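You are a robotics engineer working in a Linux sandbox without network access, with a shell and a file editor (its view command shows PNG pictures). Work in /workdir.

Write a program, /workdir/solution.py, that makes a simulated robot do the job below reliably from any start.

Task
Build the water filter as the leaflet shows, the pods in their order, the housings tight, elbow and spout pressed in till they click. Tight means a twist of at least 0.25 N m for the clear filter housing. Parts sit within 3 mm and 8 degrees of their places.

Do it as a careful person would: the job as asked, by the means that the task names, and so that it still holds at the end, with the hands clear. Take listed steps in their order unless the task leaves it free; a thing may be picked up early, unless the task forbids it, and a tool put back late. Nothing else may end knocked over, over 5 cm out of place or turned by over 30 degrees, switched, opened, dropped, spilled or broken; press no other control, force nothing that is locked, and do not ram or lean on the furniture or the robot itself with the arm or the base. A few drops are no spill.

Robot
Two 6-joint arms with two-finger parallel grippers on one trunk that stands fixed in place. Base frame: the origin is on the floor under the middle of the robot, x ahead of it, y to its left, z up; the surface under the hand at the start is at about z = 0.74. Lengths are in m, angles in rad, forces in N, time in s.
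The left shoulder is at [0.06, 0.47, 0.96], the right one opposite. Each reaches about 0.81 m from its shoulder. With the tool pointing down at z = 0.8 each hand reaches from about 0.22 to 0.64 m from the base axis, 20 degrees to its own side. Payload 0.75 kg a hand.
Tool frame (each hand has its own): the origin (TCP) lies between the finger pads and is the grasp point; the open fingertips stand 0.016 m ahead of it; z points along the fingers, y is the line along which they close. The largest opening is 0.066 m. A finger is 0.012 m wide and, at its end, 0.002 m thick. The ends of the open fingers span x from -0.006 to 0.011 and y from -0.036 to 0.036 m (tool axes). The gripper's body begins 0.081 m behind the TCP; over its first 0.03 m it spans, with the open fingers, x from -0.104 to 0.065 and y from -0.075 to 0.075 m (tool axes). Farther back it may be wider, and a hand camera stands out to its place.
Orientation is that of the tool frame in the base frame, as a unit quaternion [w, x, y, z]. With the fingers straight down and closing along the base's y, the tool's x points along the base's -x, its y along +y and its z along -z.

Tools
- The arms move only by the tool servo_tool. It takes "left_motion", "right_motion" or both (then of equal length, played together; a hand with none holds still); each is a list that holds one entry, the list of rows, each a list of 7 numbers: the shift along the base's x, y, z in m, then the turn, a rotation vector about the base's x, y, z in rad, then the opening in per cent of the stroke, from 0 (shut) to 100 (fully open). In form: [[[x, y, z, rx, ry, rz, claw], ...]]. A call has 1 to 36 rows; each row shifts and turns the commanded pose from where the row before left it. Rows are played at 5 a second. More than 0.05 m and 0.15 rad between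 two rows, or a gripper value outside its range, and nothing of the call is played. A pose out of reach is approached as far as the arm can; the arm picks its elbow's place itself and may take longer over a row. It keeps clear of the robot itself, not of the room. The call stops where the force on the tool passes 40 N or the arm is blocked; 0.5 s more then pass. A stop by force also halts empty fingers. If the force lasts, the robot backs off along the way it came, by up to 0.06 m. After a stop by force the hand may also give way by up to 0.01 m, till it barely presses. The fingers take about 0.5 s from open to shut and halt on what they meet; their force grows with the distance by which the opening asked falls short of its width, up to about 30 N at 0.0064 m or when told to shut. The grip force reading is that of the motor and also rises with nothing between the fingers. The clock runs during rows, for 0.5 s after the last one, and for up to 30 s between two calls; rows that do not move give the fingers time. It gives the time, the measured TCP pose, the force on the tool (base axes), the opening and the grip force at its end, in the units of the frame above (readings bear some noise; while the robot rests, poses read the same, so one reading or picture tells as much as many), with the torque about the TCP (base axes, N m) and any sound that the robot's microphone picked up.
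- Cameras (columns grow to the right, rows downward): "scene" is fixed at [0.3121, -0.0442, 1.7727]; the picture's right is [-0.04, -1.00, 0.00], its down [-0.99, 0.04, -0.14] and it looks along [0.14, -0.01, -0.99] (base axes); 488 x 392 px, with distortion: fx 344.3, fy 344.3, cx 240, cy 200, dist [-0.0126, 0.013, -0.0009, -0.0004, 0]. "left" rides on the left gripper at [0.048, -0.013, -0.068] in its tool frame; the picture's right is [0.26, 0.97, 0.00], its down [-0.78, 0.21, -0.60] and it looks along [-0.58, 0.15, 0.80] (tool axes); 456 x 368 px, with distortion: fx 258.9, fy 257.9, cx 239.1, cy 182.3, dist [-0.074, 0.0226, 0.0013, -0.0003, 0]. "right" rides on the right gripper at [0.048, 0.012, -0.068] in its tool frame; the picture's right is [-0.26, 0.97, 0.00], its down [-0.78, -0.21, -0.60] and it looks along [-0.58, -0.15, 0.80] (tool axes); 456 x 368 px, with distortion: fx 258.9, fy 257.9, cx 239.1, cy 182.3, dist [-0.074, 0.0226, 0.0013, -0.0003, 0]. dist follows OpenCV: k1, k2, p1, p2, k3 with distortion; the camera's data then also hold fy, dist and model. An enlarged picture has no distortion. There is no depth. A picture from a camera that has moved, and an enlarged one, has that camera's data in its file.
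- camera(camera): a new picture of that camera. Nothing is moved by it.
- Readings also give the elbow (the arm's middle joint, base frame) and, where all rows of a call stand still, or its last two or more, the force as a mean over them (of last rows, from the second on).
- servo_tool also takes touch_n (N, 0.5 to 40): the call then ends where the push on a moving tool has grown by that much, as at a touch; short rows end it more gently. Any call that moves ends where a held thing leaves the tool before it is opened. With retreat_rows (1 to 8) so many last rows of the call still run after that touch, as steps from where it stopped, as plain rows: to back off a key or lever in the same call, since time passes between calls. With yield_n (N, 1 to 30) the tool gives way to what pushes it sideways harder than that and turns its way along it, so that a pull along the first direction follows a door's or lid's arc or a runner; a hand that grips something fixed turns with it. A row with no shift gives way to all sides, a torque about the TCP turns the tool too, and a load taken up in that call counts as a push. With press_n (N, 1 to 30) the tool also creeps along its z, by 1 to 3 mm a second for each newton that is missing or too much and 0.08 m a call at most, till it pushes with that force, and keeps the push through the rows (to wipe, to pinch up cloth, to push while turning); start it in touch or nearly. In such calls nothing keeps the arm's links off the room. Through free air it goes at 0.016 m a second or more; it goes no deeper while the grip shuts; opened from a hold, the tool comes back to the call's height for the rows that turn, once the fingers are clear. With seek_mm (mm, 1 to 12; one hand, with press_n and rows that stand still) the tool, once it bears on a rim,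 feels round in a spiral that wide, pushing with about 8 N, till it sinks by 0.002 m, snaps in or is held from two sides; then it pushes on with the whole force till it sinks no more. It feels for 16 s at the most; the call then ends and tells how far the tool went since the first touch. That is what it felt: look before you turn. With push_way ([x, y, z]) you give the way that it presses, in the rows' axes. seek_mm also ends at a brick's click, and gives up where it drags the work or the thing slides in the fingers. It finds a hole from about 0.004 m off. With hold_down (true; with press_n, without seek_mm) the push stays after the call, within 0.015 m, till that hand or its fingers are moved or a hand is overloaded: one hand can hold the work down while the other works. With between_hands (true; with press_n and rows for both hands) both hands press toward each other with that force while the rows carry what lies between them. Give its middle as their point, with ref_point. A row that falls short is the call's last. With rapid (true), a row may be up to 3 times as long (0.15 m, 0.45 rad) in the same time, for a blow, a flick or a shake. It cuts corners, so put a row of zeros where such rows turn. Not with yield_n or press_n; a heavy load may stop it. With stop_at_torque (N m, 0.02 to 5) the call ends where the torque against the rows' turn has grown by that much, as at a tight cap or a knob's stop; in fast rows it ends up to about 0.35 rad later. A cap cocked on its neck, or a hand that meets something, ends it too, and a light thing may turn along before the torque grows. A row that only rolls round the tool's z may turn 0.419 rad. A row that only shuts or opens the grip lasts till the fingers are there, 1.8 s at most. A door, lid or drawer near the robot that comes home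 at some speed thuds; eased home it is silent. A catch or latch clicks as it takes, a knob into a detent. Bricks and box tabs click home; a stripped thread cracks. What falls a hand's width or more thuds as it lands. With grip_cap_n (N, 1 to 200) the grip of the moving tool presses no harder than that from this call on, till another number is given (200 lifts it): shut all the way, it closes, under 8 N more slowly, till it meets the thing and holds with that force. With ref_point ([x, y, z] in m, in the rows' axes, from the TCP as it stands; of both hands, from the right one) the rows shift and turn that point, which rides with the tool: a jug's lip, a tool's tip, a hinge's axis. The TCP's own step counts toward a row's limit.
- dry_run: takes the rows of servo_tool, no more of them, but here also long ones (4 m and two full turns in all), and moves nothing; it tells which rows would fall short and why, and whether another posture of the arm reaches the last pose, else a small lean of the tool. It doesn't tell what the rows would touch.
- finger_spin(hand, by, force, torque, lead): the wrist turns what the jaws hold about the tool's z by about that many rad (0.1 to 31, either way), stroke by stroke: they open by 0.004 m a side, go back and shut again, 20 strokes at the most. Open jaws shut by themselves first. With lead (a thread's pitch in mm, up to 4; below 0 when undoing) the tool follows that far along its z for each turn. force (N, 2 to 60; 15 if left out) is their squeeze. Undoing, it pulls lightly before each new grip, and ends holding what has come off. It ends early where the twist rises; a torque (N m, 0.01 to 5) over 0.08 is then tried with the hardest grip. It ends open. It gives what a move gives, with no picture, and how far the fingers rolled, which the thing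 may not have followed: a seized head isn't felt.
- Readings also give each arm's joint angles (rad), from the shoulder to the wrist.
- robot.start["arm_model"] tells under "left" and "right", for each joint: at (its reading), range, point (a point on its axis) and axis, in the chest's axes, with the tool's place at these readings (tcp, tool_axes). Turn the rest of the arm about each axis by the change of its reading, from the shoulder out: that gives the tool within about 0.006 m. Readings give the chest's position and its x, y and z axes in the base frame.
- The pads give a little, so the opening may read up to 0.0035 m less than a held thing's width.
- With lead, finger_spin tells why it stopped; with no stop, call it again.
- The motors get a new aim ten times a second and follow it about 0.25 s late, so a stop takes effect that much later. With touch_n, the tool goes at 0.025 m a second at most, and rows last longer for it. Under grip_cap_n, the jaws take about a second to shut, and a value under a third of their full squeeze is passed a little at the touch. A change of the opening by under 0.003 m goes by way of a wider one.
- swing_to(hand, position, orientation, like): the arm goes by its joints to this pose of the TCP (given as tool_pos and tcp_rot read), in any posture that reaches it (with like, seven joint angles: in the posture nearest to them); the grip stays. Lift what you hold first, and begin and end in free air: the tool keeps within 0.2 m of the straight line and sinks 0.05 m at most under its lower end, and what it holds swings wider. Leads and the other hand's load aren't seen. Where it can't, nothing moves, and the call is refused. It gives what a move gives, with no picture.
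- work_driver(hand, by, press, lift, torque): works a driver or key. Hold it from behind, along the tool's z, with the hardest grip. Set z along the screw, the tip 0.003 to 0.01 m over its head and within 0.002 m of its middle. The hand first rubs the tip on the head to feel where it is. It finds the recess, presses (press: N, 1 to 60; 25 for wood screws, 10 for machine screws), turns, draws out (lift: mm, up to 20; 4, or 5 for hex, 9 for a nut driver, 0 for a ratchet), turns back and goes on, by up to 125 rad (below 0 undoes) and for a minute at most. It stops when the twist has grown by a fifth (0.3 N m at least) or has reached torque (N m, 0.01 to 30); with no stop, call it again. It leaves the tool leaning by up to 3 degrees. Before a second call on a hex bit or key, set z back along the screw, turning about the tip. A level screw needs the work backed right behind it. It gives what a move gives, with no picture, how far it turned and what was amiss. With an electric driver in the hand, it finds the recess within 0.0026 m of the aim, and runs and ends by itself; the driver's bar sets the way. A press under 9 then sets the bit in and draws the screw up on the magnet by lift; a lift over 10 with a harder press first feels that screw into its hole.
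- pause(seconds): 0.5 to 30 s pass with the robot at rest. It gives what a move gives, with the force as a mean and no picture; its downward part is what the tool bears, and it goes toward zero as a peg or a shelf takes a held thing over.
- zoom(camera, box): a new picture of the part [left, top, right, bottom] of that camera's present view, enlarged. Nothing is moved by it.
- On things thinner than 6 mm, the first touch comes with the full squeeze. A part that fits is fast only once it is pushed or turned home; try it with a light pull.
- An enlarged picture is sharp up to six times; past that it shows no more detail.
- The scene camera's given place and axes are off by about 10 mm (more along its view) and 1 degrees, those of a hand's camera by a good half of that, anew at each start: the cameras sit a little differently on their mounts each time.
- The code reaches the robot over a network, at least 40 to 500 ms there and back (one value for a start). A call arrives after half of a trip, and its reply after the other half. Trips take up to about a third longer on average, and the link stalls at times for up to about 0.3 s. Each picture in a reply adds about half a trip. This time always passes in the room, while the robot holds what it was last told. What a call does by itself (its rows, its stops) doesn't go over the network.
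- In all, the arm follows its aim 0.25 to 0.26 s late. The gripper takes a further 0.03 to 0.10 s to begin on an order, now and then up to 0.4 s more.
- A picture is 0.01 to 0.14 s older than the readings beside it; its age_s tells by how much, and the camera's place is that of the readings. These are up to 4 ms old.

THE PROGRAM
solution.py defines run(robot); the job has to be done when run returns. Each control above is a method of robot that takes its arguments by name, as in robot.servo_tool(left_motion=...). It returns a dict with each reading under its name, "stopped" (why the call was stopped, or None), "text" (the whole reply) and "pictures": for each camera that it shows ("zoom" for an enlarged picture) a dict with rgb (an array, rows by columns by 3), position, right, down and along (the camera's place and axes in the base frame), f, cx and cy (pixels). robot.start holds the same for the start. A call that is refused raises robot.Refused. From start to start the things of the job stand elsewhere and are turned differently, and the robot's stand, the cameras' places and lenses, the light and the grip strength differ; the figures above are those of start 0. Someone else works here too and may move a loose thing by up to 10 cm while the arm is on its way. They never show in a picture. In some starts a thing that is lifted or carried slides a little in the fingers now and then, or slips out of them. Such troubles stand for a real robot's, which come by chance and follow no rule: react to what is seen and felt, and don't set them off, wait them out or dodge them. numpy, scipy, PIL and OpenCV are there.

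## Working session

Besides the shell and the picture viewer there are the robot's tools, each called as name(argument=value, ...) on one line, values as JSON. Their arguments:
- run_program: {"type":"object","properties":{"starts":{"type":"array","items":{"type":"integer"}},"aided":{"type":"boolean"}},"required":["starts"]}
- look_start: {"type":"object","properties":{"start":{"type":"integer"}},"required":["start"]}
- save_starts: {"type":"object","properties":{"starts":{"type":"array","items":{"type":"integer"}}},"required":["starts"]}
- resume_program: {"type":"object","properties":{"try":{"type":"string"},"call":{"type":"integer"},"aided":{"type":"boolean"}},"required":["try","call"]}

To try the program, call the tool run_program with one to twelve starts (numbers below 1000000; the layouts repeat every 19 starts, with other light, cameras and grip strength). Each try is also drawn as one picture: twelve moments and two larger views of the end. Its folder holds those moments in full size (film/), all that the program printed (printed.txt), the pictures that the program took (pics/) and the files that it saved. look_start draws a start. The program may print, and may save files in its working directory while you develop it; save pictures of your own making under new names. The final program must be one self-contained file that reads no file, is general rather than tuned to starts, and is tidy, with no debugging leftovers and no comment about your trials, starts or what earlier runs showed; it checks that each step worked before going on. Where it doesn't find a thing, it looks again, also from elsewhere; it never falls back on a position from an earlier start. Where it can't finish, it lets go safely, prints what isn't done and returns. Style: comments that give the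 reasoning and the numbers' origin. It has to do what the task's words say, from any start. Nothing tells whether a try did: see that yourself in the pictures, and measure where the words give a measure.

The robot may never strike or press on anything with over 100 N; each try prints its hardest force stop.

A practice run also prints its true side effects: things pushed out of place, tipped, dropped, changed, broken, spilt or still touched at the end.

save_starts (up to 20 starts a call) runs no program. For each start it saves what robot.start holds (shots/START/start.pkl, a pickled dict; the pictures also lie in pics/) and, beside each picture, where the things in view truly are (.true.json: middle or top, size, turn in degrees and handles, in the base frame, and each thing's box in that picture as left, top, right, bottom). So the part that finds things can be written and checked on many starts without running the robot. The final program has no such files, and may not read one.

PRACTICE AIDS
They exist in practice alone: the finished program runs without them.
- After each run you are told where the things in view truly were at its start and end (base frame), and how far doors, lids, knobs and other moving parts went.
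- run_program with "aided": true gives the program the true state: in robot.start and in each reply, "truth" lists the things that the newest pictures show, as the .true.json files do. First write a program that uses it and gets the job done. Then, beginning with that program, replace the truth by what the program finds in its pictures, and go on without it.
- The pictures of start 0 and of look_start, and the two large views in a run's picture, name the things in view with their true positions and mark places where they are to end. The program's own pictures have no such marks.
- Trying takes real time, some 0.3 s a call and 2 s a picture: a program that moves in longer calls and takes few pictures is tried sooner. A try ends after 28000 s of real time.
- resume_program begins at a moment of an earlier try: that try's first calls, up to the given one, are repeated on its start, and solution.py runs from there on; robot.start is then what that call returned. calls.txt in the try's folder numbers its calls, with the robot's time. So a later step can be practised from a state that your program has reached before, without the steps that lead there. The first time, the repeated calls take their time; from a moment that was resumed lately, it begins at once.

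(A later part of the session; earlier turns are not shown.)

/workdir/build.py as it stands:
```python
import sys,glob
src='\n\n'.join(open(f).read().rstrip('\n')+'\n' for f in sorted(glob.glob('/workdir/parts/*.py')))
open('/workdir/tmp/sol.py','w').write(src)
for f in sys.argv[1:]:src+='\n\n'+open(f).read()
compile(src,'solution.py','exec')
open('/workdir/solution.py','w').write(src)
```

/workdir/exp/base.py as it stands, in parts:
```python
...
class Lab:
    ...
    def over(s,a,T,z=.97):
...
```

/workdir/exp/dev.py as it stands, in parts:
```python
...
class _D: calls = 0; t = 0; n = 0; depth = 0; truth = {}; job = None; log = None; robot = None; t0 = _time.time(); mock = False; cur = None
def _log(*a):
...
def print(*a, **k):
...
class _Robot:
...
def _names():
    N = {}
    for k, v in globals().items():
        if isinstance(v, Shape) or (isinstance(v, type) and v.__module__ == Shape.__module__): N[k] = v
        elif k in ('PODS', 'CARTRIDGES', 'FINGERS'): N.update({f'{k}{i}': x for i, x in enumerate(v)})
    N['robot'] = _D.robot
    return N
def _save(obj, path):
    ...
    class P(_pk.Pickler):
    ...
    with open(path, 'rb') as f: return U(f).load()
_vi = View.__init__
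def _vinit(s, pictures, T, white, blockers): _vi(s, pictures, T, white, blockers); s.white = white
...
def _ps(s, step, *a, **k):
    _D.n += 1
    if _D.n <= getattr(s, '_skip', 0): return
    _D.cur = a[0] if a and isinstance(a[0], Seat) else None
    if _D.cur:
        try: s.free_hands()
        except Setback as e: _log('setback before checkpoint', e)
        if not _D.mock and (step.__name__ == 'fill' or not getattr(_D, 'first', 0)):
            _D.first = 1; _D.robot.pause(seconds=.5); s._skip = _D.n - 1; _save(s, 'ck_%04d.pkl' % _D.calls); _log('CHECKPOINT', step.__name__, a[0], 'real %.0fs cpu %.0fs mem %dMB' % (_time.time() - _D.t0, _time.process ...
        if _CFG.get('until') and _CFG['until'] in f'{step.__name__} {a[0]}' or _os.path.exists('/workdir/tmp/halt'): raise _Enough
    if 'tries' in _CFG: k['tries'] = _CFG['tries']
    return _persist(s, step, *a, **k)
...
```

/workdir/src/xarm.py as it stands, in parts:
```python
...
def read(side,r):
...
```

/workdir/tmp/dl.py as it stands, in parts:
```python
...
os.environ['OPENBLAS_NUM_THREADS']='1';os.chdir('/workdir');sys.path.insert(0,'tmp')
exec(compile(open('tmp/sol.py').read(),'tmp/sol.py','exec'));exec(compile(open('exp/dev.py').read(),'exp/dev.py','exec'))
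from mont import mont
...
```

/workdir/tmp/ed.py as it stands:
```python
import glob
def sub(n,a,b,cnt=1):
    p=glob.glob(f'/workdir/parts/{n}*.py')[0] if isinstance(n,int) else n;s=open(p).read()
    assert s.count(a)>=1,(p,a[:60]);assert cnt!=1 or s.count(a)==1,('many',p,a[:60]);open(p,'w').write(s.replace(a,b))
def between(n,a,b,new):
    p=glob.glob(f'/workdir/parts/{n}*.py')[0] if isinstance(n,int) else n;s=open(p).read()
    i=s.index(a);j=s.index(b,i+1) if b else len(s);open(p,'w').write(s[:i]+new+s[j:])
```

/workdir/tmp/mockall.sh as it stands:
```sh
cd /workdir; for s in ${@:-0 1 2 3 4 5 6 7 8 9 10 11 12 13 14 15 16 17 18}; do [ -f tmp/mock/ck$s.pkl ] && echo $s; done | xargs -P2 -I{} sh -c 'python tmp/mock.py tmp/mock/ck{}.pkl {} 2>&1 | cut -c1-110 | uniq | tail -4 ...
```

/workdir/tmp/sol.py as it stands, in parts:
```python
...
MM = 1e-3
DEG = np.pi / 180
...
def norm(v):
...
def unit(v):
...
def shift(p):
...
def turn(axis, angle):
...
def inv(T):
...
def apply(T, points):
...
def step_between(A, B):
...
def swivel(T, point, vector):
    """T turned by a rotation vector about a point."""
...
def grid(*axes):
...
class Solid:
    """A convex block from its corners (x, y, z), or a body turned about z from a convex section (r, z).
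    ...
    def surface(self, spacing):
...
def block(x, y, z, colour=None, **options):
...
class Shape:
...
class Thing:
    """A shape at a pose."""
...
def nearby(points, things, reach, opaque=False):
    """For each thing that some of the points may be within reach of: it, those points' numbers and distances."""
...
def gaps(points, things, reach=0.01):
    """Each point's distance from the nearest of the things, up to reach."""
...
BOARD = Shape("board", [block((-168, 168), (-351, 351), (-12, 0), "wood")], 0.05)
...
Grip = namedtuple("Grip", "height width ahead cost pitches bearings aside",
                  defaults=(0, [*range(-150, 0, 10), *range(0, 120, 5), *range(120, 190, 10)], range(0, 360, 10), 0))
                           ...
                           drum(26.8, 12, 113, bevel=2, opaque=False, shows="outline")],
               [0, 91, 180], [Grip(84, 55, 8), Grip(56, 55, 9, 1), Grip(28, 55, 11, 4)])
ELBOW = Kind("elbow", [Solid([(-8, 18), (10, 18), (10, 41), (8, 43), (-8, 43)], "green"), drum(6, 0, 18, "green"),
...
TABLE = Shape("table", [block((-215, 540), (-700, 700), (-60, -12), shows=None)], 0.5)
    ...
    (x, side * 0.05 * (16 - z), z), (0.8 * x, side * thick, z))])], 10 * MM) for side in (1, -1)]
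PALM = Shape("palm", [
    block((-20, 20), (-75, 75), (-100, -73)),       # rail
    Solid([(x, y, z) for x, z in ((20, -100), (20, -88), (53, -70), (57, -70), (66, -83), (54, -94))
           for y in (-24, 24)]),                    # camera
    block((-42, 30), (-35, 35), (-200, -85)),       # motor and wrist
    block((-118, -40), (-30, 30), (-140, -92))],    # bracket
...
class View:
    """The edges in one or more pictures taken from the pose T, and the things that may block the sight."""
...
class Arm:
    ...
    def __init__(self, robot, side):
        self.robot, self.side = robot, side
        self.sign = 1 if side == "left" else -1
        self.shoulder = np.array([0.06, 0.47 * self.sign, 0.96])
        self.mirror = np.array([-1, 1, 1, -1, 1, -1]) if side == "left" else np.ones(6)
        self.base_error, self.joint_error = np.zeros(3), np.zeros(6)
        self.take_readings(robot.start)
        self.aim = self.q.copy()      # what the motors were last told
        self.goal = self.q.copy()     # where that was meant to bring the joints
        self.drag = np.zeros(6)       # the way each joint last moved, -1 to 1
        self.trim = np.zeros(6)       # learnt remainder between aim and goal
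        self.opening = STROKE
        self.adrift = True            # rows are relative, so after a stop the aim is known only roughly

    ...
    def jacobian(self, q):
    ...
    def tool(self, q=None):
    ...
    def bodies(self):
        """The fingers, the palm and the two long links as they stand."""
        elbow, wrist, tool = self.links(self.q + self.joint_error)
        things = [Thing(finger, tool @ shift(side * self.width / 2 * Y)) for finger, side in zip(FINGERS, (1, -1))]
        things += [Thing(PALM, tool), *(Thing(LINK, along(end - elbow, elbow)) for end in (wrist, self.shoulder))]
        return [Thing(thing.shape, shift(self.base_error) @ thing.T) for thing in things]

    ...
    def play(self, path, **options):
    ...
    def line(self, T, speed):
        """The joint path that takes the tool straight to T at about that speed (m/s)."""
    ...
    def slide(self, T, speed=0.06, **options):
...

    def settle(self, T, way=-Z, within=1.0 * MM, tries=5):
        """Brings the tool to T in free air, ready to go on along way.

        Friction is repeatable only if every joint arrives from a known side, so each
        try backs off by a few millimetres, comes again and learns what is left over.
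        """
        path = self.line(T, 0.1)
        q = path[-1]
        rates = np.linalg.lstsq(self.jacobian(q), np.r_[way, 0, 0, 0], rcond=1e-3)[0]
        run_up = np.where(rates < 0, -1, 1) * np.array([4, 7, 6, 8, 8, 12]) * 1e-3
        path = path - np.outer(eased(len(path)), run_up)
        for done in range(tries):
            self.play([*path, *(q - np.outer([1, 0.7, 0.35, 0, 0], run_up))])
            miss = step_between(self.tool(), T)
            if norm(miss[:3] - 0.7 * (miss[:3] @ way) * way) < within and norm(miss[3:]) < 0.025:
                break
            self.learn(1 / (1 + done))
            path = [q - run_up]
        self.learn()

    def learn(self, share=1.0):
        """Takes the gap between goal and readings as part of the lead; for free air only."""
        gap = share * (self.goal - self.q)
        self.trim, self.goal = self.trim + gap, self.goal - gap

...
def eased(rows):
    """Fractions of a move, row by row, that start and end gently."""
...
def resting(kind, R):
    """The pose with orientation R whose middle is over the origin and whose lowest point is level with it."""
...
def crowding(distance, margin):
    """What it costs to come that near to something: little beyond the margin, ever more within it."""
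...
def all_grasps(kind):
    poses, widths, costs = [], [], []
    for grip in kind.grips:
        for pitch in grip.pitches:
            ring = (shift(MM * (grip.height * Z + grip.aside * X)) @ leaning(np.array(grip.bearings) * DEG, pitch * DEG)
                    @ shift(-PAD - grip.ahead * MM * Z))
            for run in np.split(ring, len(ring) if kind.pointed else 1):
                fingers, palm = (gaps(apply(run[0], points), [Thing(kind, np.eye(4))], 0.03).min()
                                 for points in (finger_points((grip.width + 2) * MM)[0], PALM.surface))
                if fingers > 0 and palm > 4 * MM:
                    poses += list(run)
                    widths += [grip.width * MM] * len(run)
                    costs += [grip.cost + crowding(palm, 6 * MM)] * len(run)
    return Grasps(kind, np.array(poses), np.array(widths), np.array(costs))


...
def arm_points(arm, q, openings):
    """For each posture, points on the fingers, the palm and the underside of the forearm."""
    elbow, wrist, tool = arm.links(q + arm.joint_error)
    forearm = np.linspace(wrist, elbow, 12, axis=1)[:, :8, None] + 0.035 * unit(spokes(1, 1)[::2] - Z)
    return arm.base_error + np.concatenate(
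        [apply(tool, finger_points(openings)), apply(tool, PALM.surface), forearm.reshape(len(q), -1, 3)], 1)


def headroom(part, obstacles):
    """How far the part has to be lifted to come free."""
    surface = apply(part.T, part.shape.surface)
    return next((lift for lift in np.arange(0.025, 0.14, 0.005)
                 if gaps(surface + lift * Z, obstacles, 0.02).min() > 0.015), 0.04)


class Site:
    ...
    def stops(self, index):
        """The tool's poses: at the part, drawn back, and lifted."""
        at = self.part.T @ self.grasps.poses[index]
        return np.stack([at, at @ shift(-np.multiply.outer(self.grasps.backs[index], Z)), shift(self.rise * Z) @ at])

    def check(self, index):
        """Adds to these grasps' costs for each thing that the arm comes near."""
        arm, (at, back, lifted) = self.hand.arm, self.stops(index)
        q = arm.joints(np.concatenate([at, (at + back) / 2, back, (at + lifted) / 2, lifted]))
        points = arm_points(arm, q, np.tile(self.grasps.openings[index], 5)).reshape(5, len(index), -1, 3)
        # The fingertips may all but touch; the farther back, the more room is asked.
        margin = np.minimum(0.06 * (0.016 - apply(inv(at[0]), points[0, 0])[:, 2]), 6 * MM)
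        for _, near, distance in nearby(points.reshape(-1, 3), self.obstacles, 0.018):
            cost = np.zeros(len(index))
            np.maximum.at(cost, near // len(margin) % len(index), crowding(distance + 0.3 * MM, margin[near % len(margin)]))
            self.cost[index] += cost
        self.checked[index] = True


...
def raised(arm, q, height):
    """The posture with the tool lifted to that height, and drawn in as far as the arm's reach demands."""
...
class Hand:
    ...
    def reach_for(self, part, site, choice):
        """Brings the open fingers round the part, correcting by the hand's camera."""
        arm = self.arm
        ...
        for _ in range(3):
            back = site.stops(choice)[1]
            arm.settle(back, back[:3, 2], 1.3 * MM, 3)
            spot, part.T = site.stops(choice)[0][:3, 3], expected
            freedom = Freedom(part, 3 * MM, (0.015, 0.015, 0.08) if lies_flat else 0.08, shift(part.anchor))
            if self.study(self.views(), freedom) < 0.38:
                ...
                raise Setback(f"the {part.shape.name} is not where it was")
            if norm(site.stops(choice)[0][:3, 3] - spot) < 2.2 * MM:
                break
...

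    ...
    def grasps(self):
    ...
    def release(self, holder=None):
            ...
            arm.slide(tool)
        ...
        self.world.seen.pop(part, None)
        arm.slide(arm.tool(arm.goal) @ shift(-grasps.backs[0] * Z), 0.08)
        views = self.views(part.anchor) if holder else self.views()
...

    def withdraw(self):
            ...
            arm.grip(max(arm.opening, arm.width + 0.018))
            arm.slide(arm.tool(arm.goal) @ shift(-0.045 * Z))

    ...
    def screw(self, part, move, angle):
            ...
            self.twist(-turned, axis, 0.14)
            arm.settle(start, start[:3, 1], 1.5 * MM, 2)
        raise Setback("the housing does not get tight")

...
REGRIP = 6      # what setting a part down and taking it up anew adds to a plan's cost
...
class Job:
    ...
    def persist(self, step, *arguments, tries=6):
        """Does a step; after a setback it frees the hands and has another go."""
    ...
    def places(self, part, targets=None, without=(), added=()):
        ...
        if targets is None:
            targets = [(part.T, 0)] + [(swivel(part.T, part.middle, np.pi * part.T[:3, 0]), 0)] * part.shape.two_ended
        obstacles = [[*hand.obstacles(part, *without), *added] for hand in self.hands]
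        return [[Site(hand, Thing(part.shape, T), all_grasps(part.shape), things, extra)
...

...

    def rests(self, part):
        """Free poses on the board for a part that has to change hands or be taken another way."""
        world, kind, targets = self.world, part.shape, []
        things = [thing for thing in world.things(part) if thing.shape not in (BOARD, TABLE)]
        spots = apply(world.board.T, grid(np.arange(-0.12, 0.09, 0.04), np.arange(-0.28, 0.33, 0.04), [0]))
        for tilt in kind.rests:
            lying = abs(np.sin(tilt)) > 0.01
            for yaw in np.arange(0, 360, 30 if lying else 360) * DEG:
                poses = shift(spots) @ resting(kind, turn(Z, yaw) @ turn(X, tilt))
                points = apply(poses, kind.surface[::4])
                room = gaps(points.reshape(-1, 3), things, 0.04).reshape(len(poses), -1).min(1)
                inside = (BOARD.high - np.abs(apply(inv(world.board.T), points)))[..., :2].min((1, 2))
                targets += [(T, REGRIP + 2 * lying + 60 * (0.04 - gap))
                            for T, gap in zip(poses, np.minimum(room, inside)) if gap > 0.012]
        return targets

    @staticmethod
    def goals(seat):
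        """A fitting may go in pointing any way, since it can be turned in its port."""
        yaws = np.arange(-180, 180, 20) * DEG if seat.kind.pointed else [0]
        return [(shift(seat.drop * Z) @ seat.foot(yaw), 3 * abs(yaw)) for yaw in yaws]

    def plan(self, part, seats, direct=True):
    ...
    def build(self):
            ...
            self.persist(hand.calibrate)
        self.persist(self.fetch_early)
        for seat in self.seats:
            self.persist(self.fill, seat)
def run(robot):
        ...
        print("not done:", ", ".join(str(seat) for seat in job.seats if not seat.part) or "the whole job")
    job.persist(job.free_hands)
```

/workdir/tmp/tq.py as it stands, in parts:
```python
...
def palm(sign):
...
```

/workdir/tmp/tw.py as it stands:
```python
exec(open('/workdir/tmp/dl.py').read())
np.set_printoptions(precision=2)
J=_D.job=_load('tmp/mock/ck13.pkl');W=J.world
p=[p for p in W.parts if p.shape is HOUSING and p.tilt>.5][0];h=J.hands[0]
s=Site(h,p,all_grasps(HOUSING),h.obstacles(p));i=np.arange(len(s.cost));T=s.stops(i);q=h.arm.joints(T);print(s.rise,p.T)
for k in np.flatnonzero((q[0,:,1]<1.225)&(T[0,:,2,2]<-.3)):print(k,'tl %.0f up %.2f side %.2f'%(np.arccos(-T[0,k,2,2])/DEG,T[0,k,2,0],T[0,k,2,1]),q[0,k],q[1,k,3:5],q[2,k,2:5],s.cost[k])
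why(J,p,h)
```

```bash
cd /workdir; cat > tmp/p1.py <<'E'
exec(open('/workdir/tmp/ed.py').read())
sub(25,'Grip(28, 55, 11, 4)]','Grip(42, 55, 11, 4)]')
sub(80,'''        self.persist(self.fetch_early)
''','''        self.persist(self.world.survey)
        self.persist(self.fetch_early)
''')
sub(60,'''at @ shift(-np.multiply.outer(self.grasps.backs[index], Z)), shift''','''drawn_back(at, self.grasps.backs[index]), shift''')
sub(60,'''def headroom(''','''def drawn_back(tool, distance):
    """The tool moved back along its fingers; a flat hand also rises, clear of the table and of a straight wrist."""
    pitch = np.arctan2(-tool[..., 2, 0], -tool[..., 2, 2])
    return tool @ turn(Y, 0.4 * (pitch - np.clip(pitch, -35 * DEG, 35 * DEG))) @ shift(-np.multiply.outer(distance, Z))


def headroom(''')
sub(70,'arm.slide(arm.tool(arm.goal) @ shift(-grasps.backs[0] * Z), 0.08)','arm.slide(drawn_back(arm.tool(arm.goal), grasps.backs[0]), 0.08)')
sub(70,'arm.slide(arm.tool(arm.goal) @ shift(-0.045 * Z))','arm.slide(drawn_back(arm.tool(arm.goal), 0.045))')
between(40,'    def settle(','    def learn','''    def settle(self, T, onward=None, within=1.0 * MM, tries=5):
        """Brings the tool to T in free air, ready to go on to another pose, or else straight down.

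        Friction is repeatable only if every joint arrives from a known side, so each
        try backs off by a few millimetres, comes again and learns what is left over.
        """
        path = self.line(T, 0.1)
        step = np.r_[-Z, 0, 0, 0] if onward is None else step_between(T, onward)
        q, way = path[-1], unit(step[:3])
        rates = np.linalg.lstsq(self.jacobian(q), step, rcond=1e-3)[0]
        run_up = np.where(rates < 0, -1, 1) * np.array([4, 7, 6, 8, 8, 12]) * 1e-3
        path = path - np.outer(eased(len(path)), run_up)
        for done in range(tries):
            self.play([*path, *(q - np.outer([1, 0.7, 0.35, 0, 0], run_up))])
            miss = step_between(self.tool(), T)
            if norm(miss[:3] - 0.7 * (miss[:3] @ way) * way) < within and norm(miss[3:]) < 0.025:
                break
            self.learn(1 / (1 + done))
            path = [q - run_up]
        self.learn()

''')
sub(70,'''            back = site.stops(choice)[1]
            arm.settle(back, back[:3, 2], 1.3 * MM, 3)
            spot, part.T = site.stops(choice)[0][:3, 3], expected
''','''            at, back, _ = site.stops(choice)
            arm.settle(back, at, 1.3 * MM, 3)
            part.T = expected
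''')
sub(70,'if norm(site.stops(choice)[0][:3, 3] - spot) < 2.2 * MM:','if norm((site.stops(choice)[0] - at)[:3, 3]) < 2.2 * MM:')
sub(70,'arm.settle(start, start[:3, 1], 1.5 * MM, 2)','arm.settle(start, swivel(start, axis, -0.1 * angle * Z), 1.5 * MM, 2)')
sub('exp/dev.py',"    if _D.cur:\n","    if _D.n > 4 and step.__name__ != 'free_hands':\n        a0 = a[0] if a else ''\n")
sub('exp/dev.py',"step.__name__, a[0], 'real","step.__name__, a0, 'real")
sub('exp/dev.py',"{step.__name__} {a[0]}","{step.__name__} {a0}")
E
python tmp/p1.py; cat >> exp/dev.py <<'E'
_route = route
def route(arm, q, obstacles, load):
    try: return _route(arm, q, obstacles, load)
    except Setback:
        stops = [arm.goal, raised(arm, arm.goal, 1.0), raised(arm, q, 1.0), q]
        for n, (a, b) in enumerate(zip(stops, stops[1:])):
            path = np.linspace(a, b, 20); P = np.concatenate([arm_points(arm, path, max(arm.opening, arm.width)), apply(arm.tool(path), load)], 1); m = P.shape[1]
            _log('ROUTE leg', n, a, arm.tool(a)[:3, 3] * 1e3, [(t.shape.name, round(d.min() * 1e3), int(i[d.argmin()] // m), (apply(inv(arm.tool(a)), P[0, i[d.argmin()] % m]) * 1e3).round().tolist()) for t, i, d in nearby(P.reshape(-1, 3), obstacles, .01) if d.min() < .004])
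        raise
E
python build.py exp/dev.py; sh tmp/mockall.sh 11 17 12 13; grep -h ROUTE tmp/mock/1[2371].txt | head -6 | cut -c1-250
```

```text
[11] 11 20 seats 3 relays 541 calls 1356 s sim, 29 s cpu 147 MB
[12] setback: no free way
[12] not done: white cartridge at station 1, black cartridge at station 2, orange pod at station 3, green pod at st
[12] 12 6 seats 0 relays 71 calls 172 s sim, 13 s cpu 154 MB
[17] 17 20 seats 6 relays 551 calls 1396 s sim, 51 s cpu 151 MB
[13] setback: no housing is within reach
[13] not done: housing at station 3, elbow, spout
[13] 13 17 seats 0 relays 387 calls 983 s sim, 20 s cpu 157 MB
  71  172.4     ROUTE leg 0 [-0.3 -0.4  2.4  0.8  1.1 -1.7] [ 330. -450. 1000.] []
  71  172.4     ROUTE leg 1 [-0.3 -0.4  2.4  0.8  1.1 -1.7] [ 330. -450. 1000.] []
  71  172.4     ROUTE leg 2 [ 0.2  0.6  1.  -0.3  1.   0.2] [ 658.9 -415.4 1000. ] [('spout', -2, 16, [58.0, -8.0, -90.0])]
  71  172.4     ROUTE leg 0 [-0.3 -0.4  2.4  0.8  1.1 -1.7] [ 330. -450. 1000.] []
  71  172.4     ROUTE leg 1 [-0.3 -0.4  2.4  0.8  1.1 -1.7] [ 330. -450. 1000.] []
  71  172.4     ROUTE leg 2 [ 0.2  0.6  1.  -0.3  1.   0.2] [ 658.9 -415.4 1000. ] [('spout', -2, 16, [58.0, -8.0, -90.0])]
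```

```bash
cd /workdir; cat > tmp/p1.py <<'E'
exec(open('/workdir/tmp/ed.py').read())
sub(60,'''        # The fingertips may all but touch;''','''        points = np.concatenate([points, points[2::2] + 0.025 * Z, points[2:3] + 0.05 * Z])    # and on, upward
        # The fingertips may all but touch;''')
E
python tmp/p1.py; python build.py exp/dev.py; python tmp/tw.py | cut -c1-220 | grep -v "up 0\."; grep -E "relay|uncover" tmp/mock/17.txt | cut -c1-250
```

```text
0.030000000000000002 [[-0.14 -0.55  0.82  0.64]
 [ 0.98 -0.19  0.04  0.03]
 [ 0.14  0.81  0.57  0.76]
 [ 0.    0.    0.    1.  ]]
4414 tl 59 up -0.67 side -0.53 [-0.55  1.22  0.72 -0.8   0.29  0.36] [-0.87  0.4 ] [ 0.75 -0.72  0.31] inf
4450 tl 63 up -0.71 side -0.53 [-0.57  1.2   0.81 -1.24  0.17  0.79] [-1.1   0.31] [ 0.85 -1.06  0.18] inf
4451 tl 57 up -0.73 side -0.42 [-0.62  1.2   0.75  0.19  0.18 -0.61] [-0.21  0.23] [0.78 0.17 0.22] 13.034292
4486 tl 67 up -0.75 side -0.53 [-0.58  1.19  0.88 -2.18  0.13  1.72] [-1.4   0.25] [ 0.92 -1.97  0.11] inf
4487 tl 62 up -0.78 side -0.42 [-0.64  1.19  0.83  1.05  0.09 -1.47] [-0.15  0.13] [0.86 0.8  0.11] inf
4522 tl 71 up -0.78 side -0.53 [-0.6   1.2   0.92 -2.86  0.2   2.39] [-1.81  0.23] [ 0.96 -2.82  0.17] inf
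4523 tl 66 up -0.81 side -0.42 [-0.65  1.19  0.87  2.11  0.15 -2.54] [0.24 0.03] [0.91 1.9  0.13] inf
4559 tl 71 up -0.85 side -0.42 [-0.67  1.21  0.89  2.39  0.26 -2.83] [2.52 0.06] [0.93 2.3  0.24] inf
left 1 reachable, rise 0.030000000000000002
4451 hd -33 tl 57 up -0.7 [-0.62  1.2   0.75  0.19  0.18 -0.61] [('base plate', -1, 0, [66, 24, -83])]
   2    3.2 relay  cap@[ 645. -181.  748.] t0 right c16.7 [cap@[ 645. -181.  748.] t0 c1.9 hd15 tl20 q[ 0.5  1.1  0.7 -0.1  0.9  0.3]] [cap@[ 457. -140.  760.] t0 c7.4 hd30 tl20 q[ 0.7  0.6  1.7 -0.1  0.5  0.4]]
  13   28.8 relay  black cartridge@[ 675. -117.  759.] t90 right c27.2 [black cartridge@[ 675. -117.  759.] t90 c10.5 hd25 tl29 q[ 0.6  1.2  0.6 -0.   0.8 -2.3]] [black cartridge@[337. 140. 792.] t0 c9.7 hd20 tl65 q[ 1.4  1.1  0.9 -1.3  0.9  1.9]]
  25   65.0 relay  housing@[547. 138. 809.] t0 left c13.4 [housing@[547. 138. 809.] t0 c0.0 hd-36 tl25 q[-0.6  0.7  1.4 -0.   0.7  0.1]] [housing@[537. 140. 808.] t0 c6.0 hd-30 tl25 q[-0.6  0.6  1.4  0.1  0.7 -0.1]]
  36   88.2 relay  cap@[652. 133. 748.] t0 left c35.6 [cap@[652. 133. 748.] t0 c14.3 hd-34 tl24 q[-0.5  1.2  0.6 -0.   1.   0.1]] [cap@[377. 100. 760.] t0 c12.3 hd80 tl24 q[-1.   0.9  1.2  0.3  1.4 -2.4]]
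 231  568.6  relay  housing@[537. 140. 807.] t0 left c15.0 [housing@[537. 140. 807.] t0 c0.0 hd-40 tl25 q[-0.6  0.6  1.4 -0.1  0.7  0.2]] [housing@[497. 100. 808.] t0 c6.1 hd-40 tl25 q[-0.7  0.6  1.5  0.   0.6  0. ]]
 488 1255.2  relay  elbow@[ 412. -449.  780.] t0 right c34.2 [elbow@[ 412. -449.  780.] t0 c5.8 hd-90 tl50 q[ 0.5  0.6  1.9 -0.7  1.2 -0.5]] [elbow@[457. 100. 762.] t90 c11.2 hd60 tl40 q[ 0.9  1.   1.   0.2  0.4 -0.1]]
```

```bash
cd /workdir; cat > tmp/p1.py <<'E'
exec(open('/workdir/tmp/ed.py').read())
between(25,'PALM = Shape',None,'''PALMS = [Shape("palm", [
    block((-20, 20), (-75, 75), (-100, -73)),       # rail
    Solid([(x, y, z) for x, z in ((20, -100), (20, -88), (53, -70), (57, -70), (65, -83), (54, -94))
           for y in ys]),                           # camera
    block((-42, 30), (-35, 35), (-200, -85)),       # motor and wrist
    block((-118, -40), (-30, 30), (-140, -92))],    # bracket
    18 * MM) for ys in ((-24, -4), (4, 24))]
''')
sub(40,'''        self.shoulder = np''','''        self.palm = PALMS[side == "right"]
        self.shoulder = np''')
sub(40,'Thing(PALM, tool)','Thing(self.palm, tool)')
sub(60,'apply(tool, PALM.surface)','apply(tool, arm.palm.surface)')
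sub(60,', PALM.surface))',', PALMS[0].surface))')
sub('exp/dev.py',"'FINGERS'):","'FINGERS', 'PALMS'):")
sub('exp/dev.py',"    N['robot'] = _D.robot\n","    N['robot'] = _D.robot; N['PALM'] = copy(PALMS[0])\n")
sub('exp/dev.py',"_vi = View.__init__","Arm.palm = property(lambda s: PALMS[s.side == 'right'], lambda s, v: None)\n_vi = View.__init__")
sub(80,'''            targets = [(part.T, 0)] + [(swivel(part.T, part.middle, np.pi * part.T[:3, 0]), 0)] * part.shape.two_ended
''','''            ends = [part.T] + [swivel(part.T, part.middle, np.pi * part.T[:3, 0])] * part.shape.two_ended
            spins = [0] if part.shape.pointed else [0, 3.3, 6.7]     # these fill the gaps between the grips' bearings
            targets = [(T @ turn(Z, spin * DEG), 0) for T in ends for spin in spins]
''')
between(80,'    def rests(','    @staticmethod','''    def rests(self, part):
        """Free poses on the board for a part that has to change hands or be taken another way."""
        world, kind, targets = self.world, part.shape, []
        things = [thing for thing in world.things(part) if thing.shape not in (BOARD, TABLE)]
        loose = [other for other in world.parts if other is not part and not other.holder]
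        spots = apply(world.board.T, grid(np.arange(-0.14, 0.05, 0.02), np.arange(-0.32, 0.33, 0.02), [0]))
        for tilt in kind.rests:
            lying = abs(np.sin(tilt)) > 0.01
            for yaw in np.arange(0, 360, 30 if lying else 360) * DEG:
                poses = shift(spots) @ resting(kind, turn(Z, yaw) @ turn(X, tilt))
                points = apply(poses, kind.surface[::4])
                room, elbow_room = (gaps(points.reshape(-1, 3), group, reach).reshape(len(poses), -1).min(1)
                                    for group, reach in ((things, 0.04), (loose, 0.1)))
                room = np.minimum(room, (BOARD.high - np.abs(apply(inv(world.board.T), points)))[..., :2].min((1, 2)))
                costs = np.where(room > 0.012, REGRIP + 2 * lying + 60 * (0.04 - room) + 30 * (0.1 - elbow_room), np.inf)
                while costs.min() < np.inf:
                    best = costs.argmin()
                    targets.append((poses[best], costs[best]))
                    costs[norm(spots - spots[best]) < 0.05] = np.inf
        return targets

''')
E
python tmp/p1.py; python build.py exp/dev.py; time sh tmp/mockall.sh
```

```text
[0] 0 20 seats 4 relays 548 calls 1397 s sim, 52 s cpu 150 MB
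[1] 1 20 seats 3 relays 542 calls 1382 s sim, 55 s cpu 155 MB
[2] 2 20 seats 2 relays 526 calls 1347 s sim, 38 s cpu 157 MB
[3] 3 20 seats 1 relays 514 calls 1309 s sim, 42 s cpu 150 MB
[4] 4 20 seats 3 relays 578 calls 1433 s sim, 33 s cpu 155 MB
[5] 5 20 seats 4 relays 613 calls 1488 s sim, 39 s cpu 152 MB
[6] 6 20 seats 3 relays 553 calls 1379 s sim, 38 s cpu 151 MB
[8] 8 20 seats 2 relays 532 calls 1344 s sim, 32 s cpu 149 MB
[9] 9 20 seats 3 relays 548 calls 1388 s sim, 31 s cpu 150 MB
[10] 10 20 seats 1 relays 512 calls 1294 s sim, 36 s cpu 152 MB
[11] 11 20 seats 3 relays 542 calls 1352 s sim, 34 s cpu 152 MB
[12] 12 20 seats 2 relays 538 calls 1371 s sim, 41 s cpu 158 MB
[13] 13 20 seats 2 relays 541 calls 1387 s sim, 40 s cpu 157 MB
[14] 14 20 seats 2 relays 572 calls 1406 s sim, 30 s cpu 153 MB
[15] 15 20 seats 1 relays 537 calls 1342 s sim, 34 s cpu 150 MB
[16] 16 20 seats 3 relays 538 calls 1380 s sim, 55 s cpu 149 MB
[17] 17 20 seats 4 relays 529 calls 1357 s sim, 58 s cpu 155 MB
[18] 18 20 seats 3 relays 508 calls 1291 s sim, 40 s cpu 149 MB
real	6m14.793s
user	11m53.146s
sys	0m19.007s
```

```bash
cd /workdir
cat > tmp/p1.py <<'E'
exec(open('/workdir/tmp/ed.py').read())
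sub(80,'''    job.persist(job.free_hands)
''','''    try:
        job.persist(job.free_hands)
    except Setback:
        print("not done: getting the hands clear")
''')
E
python tmp/p1.py; python build.py exp/dev.py
```

```text
(no output)
```

run_program(starts=[2,3,8], aided=true)

```text
start 2: the program ran to its end; ended at 152 s after 80 calls; force stops 0; side effects: filter ring0 is still touched; picture: runs/025_start2/film.png
truly, at the start (base frame, m): red sealing ring middle [0.34, 0.17, 0.762], turned -90.0 degrees; steel core tube middle [0.48, -0.265, 0.809], turned -90.0 degrees; blue end cap middle [0.411, 0.146, 0.76], turned 134.0 degrees; red sealing ring middle [0.34, 0.08, 0.762], turned -90.0 degrees; steel core tube middle [0.533, -0.265, 0.809], turned -90.0 degrees; blue end cap middle [0.589, 0.182, 0.76], turned -12.0 degrees; red sealing ring middle [0.34, -0.01, 0.762], turned -90.0 degrees; steel core tube middle [0.586, -0.265, 0.809], turned -90.0 degrees; blue end cap middle [0.419, -0.117, 0.76], turned -139.0 degrees; white cartridge middle [0.683, -0.258, 0.759], turned 92.0 degrees; black cartridge middle [0.691, -0.173, 0.76], turned 90.0 degrees; orange mineral pod middle [0.278, -0.189, 0.757], turned 35.0 degrees; green mineral pod middle [0.278, -0.094, 0.757], turned 102.0 degrees; yellow mineral pod middle [0.361, -0.237, 0.762], turned 42.0 degrees; purple mineral pod middle [0.432, -0.261, 0.762], turned -9.0 degrees; clear filter housing middle [0.471, 0.247, 0.808], turned 1.0 degrees
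truly, at the end (base frame, m): red sealing ring middle [0.338, 0.172, 0.931], turned -90.0 degrees; steel core tube middle [0.48, -0.265, 0.809], turned -90.0 degrees; blue end cap middle [0.411, 0.146, 0.76], turned 134.0 degrees; red sealing ring middle [0.34, 0.08, 0.762], turned -90.0 degrees; steel core tube middle [0.533, -0.265, 0.809], turned -90.0 degrees; blue end cap middle [0.589, 0.182, 0.76], turned -12.0 degrees; red sealing ring middle [0.34, -0.01, 0.762], turned -90.0 degrees; steel core tube middle [0.586, -0.265, 0.809], turned -90.0 degrees; blue end cap middle [0.419, -0.117, 0.76], turned -139.0 degrees; white cartridge middle [0.683, -0.258, 0.759], turned 92.0 degrees; black cartridge middle [0.691, -0.173, 0.76], turned 90.0 degrees; orange mineral pod middle [0.278, -0.189, 0.757], turned 35.0 degrees; green mineral pod middle [0.278, -0.094, 0.757], turned 102.0 degrees; yellow mineral pod middle [0.361, -0.237, 0.762], turned 42.0 degrees; purple mineral pod middle [0.432, -0.261, 0.762], turned -9.0 degrees; clear filter housing middle [0.471, 0.247, 0.808], turned 1.0 degrees
not done: ring at station 1, ring at station 2, ring at station 3, tube at station 1, tube at station 2, tube at station 3, white cartridge at station 1, black cartridge at station 2, orange pod at station 3, green pod at station 3, yellow pod at station 3, purple pod at station 3, cap at station 1, cap at station 2, cap at station 3, housing at station 2, housing at station 1, housing at station 3, elbow, spout
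not done: getting the hands clear

start 3: the program ran to its end; ended at 188 s after 111 calls; force stops 0; side effects: filter ring1 is still touched; picture: runs/025_start3/film.png
truly, at the start (base frame, m): red sealing ring middle [0.34, 0.17, 0.762], turned -90.0 degrees; steel core tube middle [0.48, -0.265, 0.809], turned -90.0 degrees; blue end cap middle [0.332, 0.26, 0.76], turned 129.0 degrees; red sealing ring middle [0.34, 0.08, 0.762], turned -90.0 degrees; steel core tube middle [0.533, -0.265, 0.809], turned -90.0 degrees; blue end cap middle [0.585, 0.196, 0.76], turned -10.0 degrees; red sealing ring middle [0.34, -0.01, 0.762], turned -90.0 degrees; steel core tube middle [0.586, -0.265, 0.809], turned -90.0 degrees; blue end cap middle [0.268, -0.039, 0.748], turned 31.0 degrees; white cartridge middle [0.401, -0.272, 0.792], turned -18.0 degrees; black cartridge middle [0.661, -0.102, 0.78], turned 137.0 degrees; orange mineral pod middle [0.355, -0.078, 0.762], turned -158.0 degrees; green mineral pod middle [0.46, -0.161, 0.762], turned -116.0 degrees; yellow mineral pod middle [0.279, -0.305, 0.757], turned -107.0 degrees; purple mineral pod middle [0.456, -0.037, 0.762], turned -95.0 degrees; clear filter housing middle [0.533, 0.285, 0.808], turned -103.0 degrees
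truly, at the end (base frame, m): red sealing ring middle [0.548, 0.059, 0.784], turned -123.0 degrees; steel core tube middle [0.48, -0.265, 0.809], turned -90.0 degrees; blue end cap middle [0.332, 0.26, 0.76], turned 129.0 degrees; red sealing ring middle [0.336, 0.071, 0.902], turned -91.0 degrees; steel core tube middle [0.533, -0.265, 0.809], turned -90.0 degrees; blue end cap middle [0.585, 0.196, 0.76], turned -10.0 degrees; red sealing ring middle [0.34, -0.01, 0.762], turned -90.0 degrees; steel core tube middle [0.586, -0.265, 0.809], turned -90.0 degrees; blue end cap middle [0.268, -0.039, 0.748], turned 31.0 degrees; white cartridge middle [0.401, -0.272, 0.792], turned -19.0 degrees; black cartridge middle [0.661, -0.102, 0.78], turned 137.0 degrees; orange mineral pod middle [0.355, -0.078, 0.762], turned -158.0 degrees; green mineral pod middle [0.46, -0.161, 0.762], turned -117.0 degrees; yellow mineral pod middle [0.279, -0.305, 0.757], turned -107.0 degrees; purple mineral pod middle [0.456, -0.037, 0.762], turned -95.0 degrees; clear filter housing middle [0.533, 0.285, 0.808], turned -103.0 degrees
not done: ring at station 2, ring at station 3, tube at station 1, tube at station 2, tube at station 3, white cartridge at station 1, black cartridge at station 2, orange pod at station 3, green pod at station 3, yellow pod at station 3, purple pod at station 3, cap at station 1, cap at station 2, cap at station 3, housing at station 2, housing at station 1, housing at station 3, elbow, spout
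not done: getting the hands clear

start 8: the program ran to its end; ended at 275 s after 175 calls; force stops 0; side effects: filter ring1 is still touched; picture: runs/025_start8/film.png
truly, at the start (base frame, m): red sealing ring middle [0.34, 0.17, 0.762], turned -90.0 degrees; steel core tube middle [0.48, -0.265, 0.809], turned -90.0 degrees; blue end cap middle [0.429, 0.075, 0.76], turned -178.0 degrees; red sealing ring middle [0.34, 0.08, 0.762], turned -90.0 degrees; steel core tube middle [0.533, -0.265, 0.809], turned -90.0 degrees; blue end cap middle [0.588, 0.204, 0.76], turned 52.0 degrees; red sealing ring middle [0.34, -0.01, 0.762], turned -90.0 degrees; steel core tube middle [0.586, -0.265, 0.809], turned -90.0 degrees; blue end cap middle [0.679, -0.186, 0.748], turned -106.0 degrees; white cartridge middle [0.303, -0.315, 0.792], turned 121.0 degrees; black cartridge middle [0.646, -0.085, 0.78], turned 67.0 degrees; orange mineral pod middle [0.439, -0.132, 0.762], turned 93.0 degrees; green mineral pod middle [0.281, -0.084, 0.758], turned -98.0 degrees; yellow mineral pod middle [0.27, -0.204, 0.756], turned 74.0 degrees; purple mineral pod middle [0.415, -0.214, 0.762], turned 65.0 degrees; clear filter housing middle [0.701, 0.12, 0.796], turned -95.0 degrees
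truly, at the end (base frame, m): red sealing ring middle [0.544, 0.057, 0.784], turned -142.0 degrees; blue end cap middle [0.429, 0.075, 0.76], turned -178.0 degrees; red sealing ring middle [0.55, -0.028, 0.93], turned -80.0 degrees; steel core tube middle [0.533, -0.265, 0.809], turned -90.0 degrees; blue end cap middle [0.588, 0.204, 0.76], turned 52.0 degrees; red sealing ring middle [0.34, -0.01, 0.762], turned -90.0 degrees; steel core tube middle [0.586, -0.265, 0.809], turned -90.0 degrees; blue end cap middle [0.679, -0.186, 0.748], turned -106.0 degrees; white cartridge middle [0.303, -0.315, 0.792], turned 121.0 degrees; black cartridge middle [0.646, -0.085, 0.78], turned 67.0 degrees; orange mineral pod middle [0.439, -0.132, 0.762], turned 93.0 degrees; green mineral pod middle [0.281, -0.084, 0.758], turned -98.0 degrees; yellow mineral pod middle [0.27, -0.204, 0.755], turned 74.0 degrees; purple mineral pod middle [0.415, -0.214, 0.762], turned 65.0 degrees; clear filter housing middle [0.701, 0.12, 0.796], turned -95.0 degrees; clear filter housing middle [0.365, 0.255, 0.808], turned -165.0 degrees
not done: ring at station 2, ring at station 3, tube at station 1, tube at station 2, tube at station 3, white cartridge at station 1, black cartridge at station 2, orange pod at station 3, green pod at station 3, yellow pod at station 3, purple pod at station 3, cap at station 1, cap at station 2, cap at station 3, housing at station 2, housing at station 1, housing at station 3, elbow, spout
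not done: getting the hands clear
```

```bash
cd /workdir; cut -c1-230 runs/025_start2/log.txt | grep -vE "search|access" | tail -22 | head -16;  cut -c1-200 runs/025_start8/log.txt | grep -vE "search|access" | sed -n '9,200p' | grep -E "PRINT|relay|release|grip|TRUE" | cut -c1-170 | head -50
```

```text
  62  111.2 fill  ring at station 1
  66  111.2  survey -> missing [] weak [] (4c 0.8s)
  66  111.2  plan -> left c3.2 [ring@[336. 160. 762.] t0 c1.5 hd3 tl20 q[-1.   0.5  2.   0.6  0.5 -1.6]] [ring@[545.  48. 789.] t0 c1.7 hd-40 tl20 q[-0.7  0.9  1.  -0.   0.8 -0.1]] True (0c 0.5s)
  66  111.2  pick L ring@[336. 160. 762.] t0  
  66  111.2   reach_for L ring@[336. 160. 762.] t0  
  67  132.2    travel -> off [-1.8  1.1 -2. ] 0.5deg q [-1.   0.3  2.1  0.5  0.6 -1.6] (1c 0.0s)
  68  134.4    settle -> off [ 0.1 -0.1 -1.4] 0.4deg trim [ 1. -6.  5.  1. -5. -3.] (1c 0.0s)
  69  134.4    study share [0.79] | ring d[ 0.  -1.   2.8] r1.4 tilt 1.4 TRUE err [-1.  -0.7  2.8] tilt 0
  70  137.0    settle -> off [-0.8  0.4 -0.8] 0.2deg trim [ 2. -6. -1. -4.  2.  4.] (1c 0.0s)
  71  137.0    study share [0.81] | ring d[-0.2 -0.8  2.5] r1.3 tilt 1.3 TRUE err [-1.2 -0.5  2.5] tilt 0
  72  139.1    advance -> off [ 0.6 -0.9  0.6] 0.2deg F [-1.8  3.4  2.1] (1c 0.0s)
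  73  141.0   grip -> w 54.7 (1c 0.0s)
  75  142.6   study share [0.84] | ring d[ 1.8 -2.   1.2] r2.4 tilt 2.6 TRUE err [-0.9 -0.8  2. ] tilt 3
  75  142.6 PRINT setback: the ring cannot be put there as it is held
  76  144.7 PRINT setback: the ring cannot be put there as it is held
  77  146.5 PRINT setback: the ring cannot be put there as it is held
  70  135.3    study share [0.77] | ring d[ 0.1 -0.   0.5] r0.2 tilt 0.2 TRUE err [0.1 0.2 0.5] tilt 0
  72  139.2   grip -> w 54.2 (1c 0.0s)
  74  140.7   study share [0.84] | ring d[ 1.2 -0.1 -0.1] r0.5 tilt 1.0 TRUE err [ 0.1 -0.2  0. ] tilt 1
  77  145.7   study share [0.89 0.71] | ring d[-0.3  0.2  0.1] r0.0 tilt 0.1 | plate [-0.8  0.4  0.6  2.3  3.3  3.9] | vs mouth [ 0.4  2.  18.1] foot [ 0.4  2.  32.1] yaw
  81  150.8   study share [0.9  0.69] | ring d[-0.  0.  0.] r0.1 tilt 0.6 | plate [ 0.3  0.1 -0.1  0.1  0.9  0.1] | vs mouth [-0.1 -0.1  6.7] foot [-0.  -0.2 20.7] yaw -0
  85  154.4    study share [0.57 0.64] | ring d[-0.2  0.1  0.1] r9.7 tilt 9.8 | plate [ 0.1  0.   0.1  0.3 -0.4  0.6] | vs mouth [ 0.2 -0.1 -6. ] foot [ 0.2 -0.1  8. ] ya
  88  156.7   study share [0.89 0.68] | ring d[ 0.   0.  -0.1] r1.1 tilt 10.7 | plate [-0.1 -0.5 -0.4 -0.2 -0.3 -1.1] | vs mouth [-0.2 -0.3  6.8] foot [-0.1 -0.3 20.8] ya
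  92  161.9   study share [0.89 0.7 ] | ring d[ 0.1 -0.1 -0.1] r0.1 tilt 0.4 | plate [-0.2  0.1  0.6 -0.   1.8  1.4] | vs mouth [-0. -0.  5.] foot [ 0.1 -0.  19. ] yaw -0
  95  164.3    study share [0.61 0.67] | ring d[0.  0.1 0.1] r0.1 tilt 0.6 | plate [-0.1  0.5 -0.3  0.8 -0.5  0.5] | vs mouth [ 0.2 -0.6 -7.8] foot [ 0.3 -0.6  6.2] yaw -
  95  164.3   release L base plate@[546. -31. 774.] t0
  96  166.5    grip -> w 65.8 (1c 0.0s)
  99  168.1    study share [0.57 0.38] | ring d[ 0.  -0.  -4.4] r4.9 tilt 4.8 | plate [-0.1 -0.3 -0.  -2.7 -1.1 -3.9] | vs mouth [  0.1  -0.5 -11.9] foot [ 0.1 -0.5  2.1]
 117  197.1    study share [0.77] | ring d[-2.1 -1.2 -1. ] r0.8 tilt 0.8 TRUE err [-2.2 -1.6 -1. ] tilt 0
 119  199.6    study share [0.78] | ring d[-2.1 -1.2 -1. ] r0.7 tilt 0.7 TRUE err [-2.2 -1.5 -1. ] tilt 0
 121  203.4   grip -> w 54.5 (1c 0.0s)
 123  205.0   study share [0.81] | ring d[0.7 0.8 0.5] r1.1 tilt 1.4 TRUE err [-1.7 -1.3 -1.9] tilt 1
 126  209.3   study share [0.69 0.45] | ring d[-0.1 -0.  -0. ] r0.1 tilt 0.4 | plate [ 4.6  0.5 -0.3 -0.9  1.2 -0.4] | vs mouth [-5.4 -0.8 15.9] foot [-5.4 -0.7 29.9] yaw
 130  214.4   study share [0.73 0.45] | ring d[ 0.3  0.2 -0.3] r0.3 tilt 0.2 | plate [-1.8 -0.4 -0.6  0.1  0.7 -2.7] | vs mouth [ 2.3 -0.2  7.4] foot [ 2.3 -0.2 21.4] yaw
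 135  221.4   study share [0.77 0.46] | ring d[ 0.1  0.  -0.1] r0.5 tilt 0.6 | plate [ 0.1 -1.4 -1.4  1.1 -1.  -7. ] | vs mouth [0.4 1.6 7. ] foot [ 0.4  1.6 21. ] yaw 0.
 141  230.3   study share [0.72 0.42] | ring d[-0. -0.  0.] r0.0 tilt 0.6 | plate [ 2.3 -0.3 -0.1 -0.6 -2.7  9.3] | vs mouth [-3.9 -1.5  3.2] foot [-3.9 -1.5 17.2] yaw 0.
 146  237.3   study share [0.76 0.48] | ring d[-0.2 -0.1  0.2] r0.2 tilt 0.3 | plate [-1.9 -0.7 -0.  -3.5  3.9 -2.7] | vs mouth [1.5 0.9 6.3] foot [ 1.6  0.9 20.3] yaw 0.
 151  244.4    study share [0.43 0.48] | ring d[ 4.5  3.5 -2.7] r15.2 tilt 14.8 | plate [ 1.6  3.4 -1.6  1.8  4.3 -2. ] | vs mouth [ 2.2  3.9 -5.2] foot [2.3 3.9 8.8] yaw
 151  244.4    study share [0.5] | ring d[ 0.2 -0.1  0.3] r19.1 tilt 18.8 TRUE err [-5.6 -2.7  2.4] tilt 19
 154  246.8   study share [0.7  0.48] | ring d[ 0.4  0.3 -0.5] r0.0 tilt 19.0 | plate [-1.6 -1.3  1.5  0.6 -1.9  2.5] | vs mouth [-0.5  1.5  8.6] foot [-0.5  1.6 22.6] ya
 157  250.4   study share [0.81 0.5 ] | ring d[-0.4 -0.3  0.1] r0.4 tilt 0.5 | plate [-1.5 -2.   0.3 -1.5  1.5 -2.9] | vs mouth [1. 1. 8.] foot [ 1.1  1.1 22. ] yaw 0.0 T
 163  259.4   study share [0.86 0.54] | ring d[-0.1 -0.1  0. ] r0.1 tilt 0.5 | plate [-1.7  0.4  0.6 -1.1  0.8 -1. ] | vs mouth [1.3 0.5 6.4] foot [ 1.3  0.5 20.4] yaw 0.
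 167  263.2    study share [0.55 0.5 ] | ring d[-0.1 -0.4  0.2] r11.1 tilt 10.8 | plate [-0.2  0.3  0.3 -0.1 -1.4 -4.6] | vs mouth [ 0.8  0.9 -5.4] foot [0.9 0.9 8.6] yaw
 170  265.5   study share [0.59 0.47] | ring d[ 1.1 -1.7  1.2] r3.6 tilt 15.5 | plate [-2.1 -1.3  2.  -0.3  3.9  2.3] | vs mouth [ 0.9 -1.6 -4. ] foot [ 1.1 -1.5 10. ] ya
 170  265.5 PRINT setback: out of reach
 171  267.8 PRINT setback: the ring cannot be put there as it is held
 172  269.6 PRINT setback: the ring cannot be put there as it is held
 172  269.6 PRINT not done: ring at station 2, ring at station 3, tube at station 1, tube at station 2, tube at station 3, white cartridge at station 1, black cartridge a
 173  271.3 PRINT setback: the ring cannot be put there as it is held
 174  273.0 PRINT setback: the ring cannot be put there as it is held
 175  274.7 PRINT setback: the ring cannot be put there as it is held
 175  274.7 PRINT not done: getting the hands clear
```

```bash
cd /workdir; sed -n '/^  95 /,/^ 112 /p' runs/025_start8/log.txt | cut -c1-220 | head -20; ls runs/025_start8/v | tr '\n' ' '; python tmp/mont.py tmp/m.png 1 1 runs/025_start8/v/0095.jpg runs/025_start8/v/0099.jpg runs/025_start8/v/0130.jpg
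```

```text
  95  164.3    study share [0.61 0.67] | ring d[0.  0.1 0.1] r0.1 tilt 0.6 | plate [-0.1  0.5 -0.3  0.8 -0.5  0.5] | vs mouth [ 0.2 -0.6 -7.8] foot [ 0.3 -0.6  6.2] yaw -0.0 TRUE err [ 0.3  0.3 -0.1] tilt 1
  95  164.3   entered -> True (2c 0.3s)
  95  164.3   release L base plate@[546. -31. 774.] t0
  96  166.5    grip -> w 65.8 (1c 0.0s)
  99  168.1    study share [0.57 0.38] | ring d[ 0.  -0.  -4.4] r4.9 tilt 4.8 | plate [-0.1 -0.3 -0.  -2.7 -1.1 -3.9] | vs mouth [  0.1  -0.5 -11.9] foot [ 0.1 -0.5  2.1] yaw -0.0 TRUE err [ 0.1 -0.4  1.8] tilt 0
 100  174.0 travel -> off [ 0.9 -0.   4.9] 0.7deg q [ 0.3 -0.4  2.3 -0.8  1.2  1.8] (1c 0.0s)
 100  174.0 fill  ring at station 2
 104  174.0   lose  housing@[498. 216. 809.] t0
 112  174.0   search housing ['housing@[434. 167. 809.] t0']
0070.jpg 0070.pkl 0074.jpg 0074.pkl 0077.jpg 0077.pkl 0081.jpg 0081.pkl 0085.jpg 0085.pkl 0088.jpg 0088.pkl 0092.jpg 0092.pkl 0095.jpg 0095.pkl 0099.jpg 0099.pkl 0117.jpg 0117.pkl 0119.jpg 0119.pkl 0123.jpg 0123.pkl 0126.jpg 0126.pkl 0130.jpg 0130.pkl 0135.jpg 0135.pkl 0141.jpg 0141.pkl 0146.jpg 0146.pkl 0151.jpg 0151.pkl 0154.jpg 0154.pkl 0157.jpg 0157.pkl 0163.jpg 0163.pkl 0167.jpg 0167.pkl 0170.jpg 0170.pkl s0057.jpg s0062.jpg s0066.jpg s0112.jpg search0057.pkl search0112.pkl 
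```

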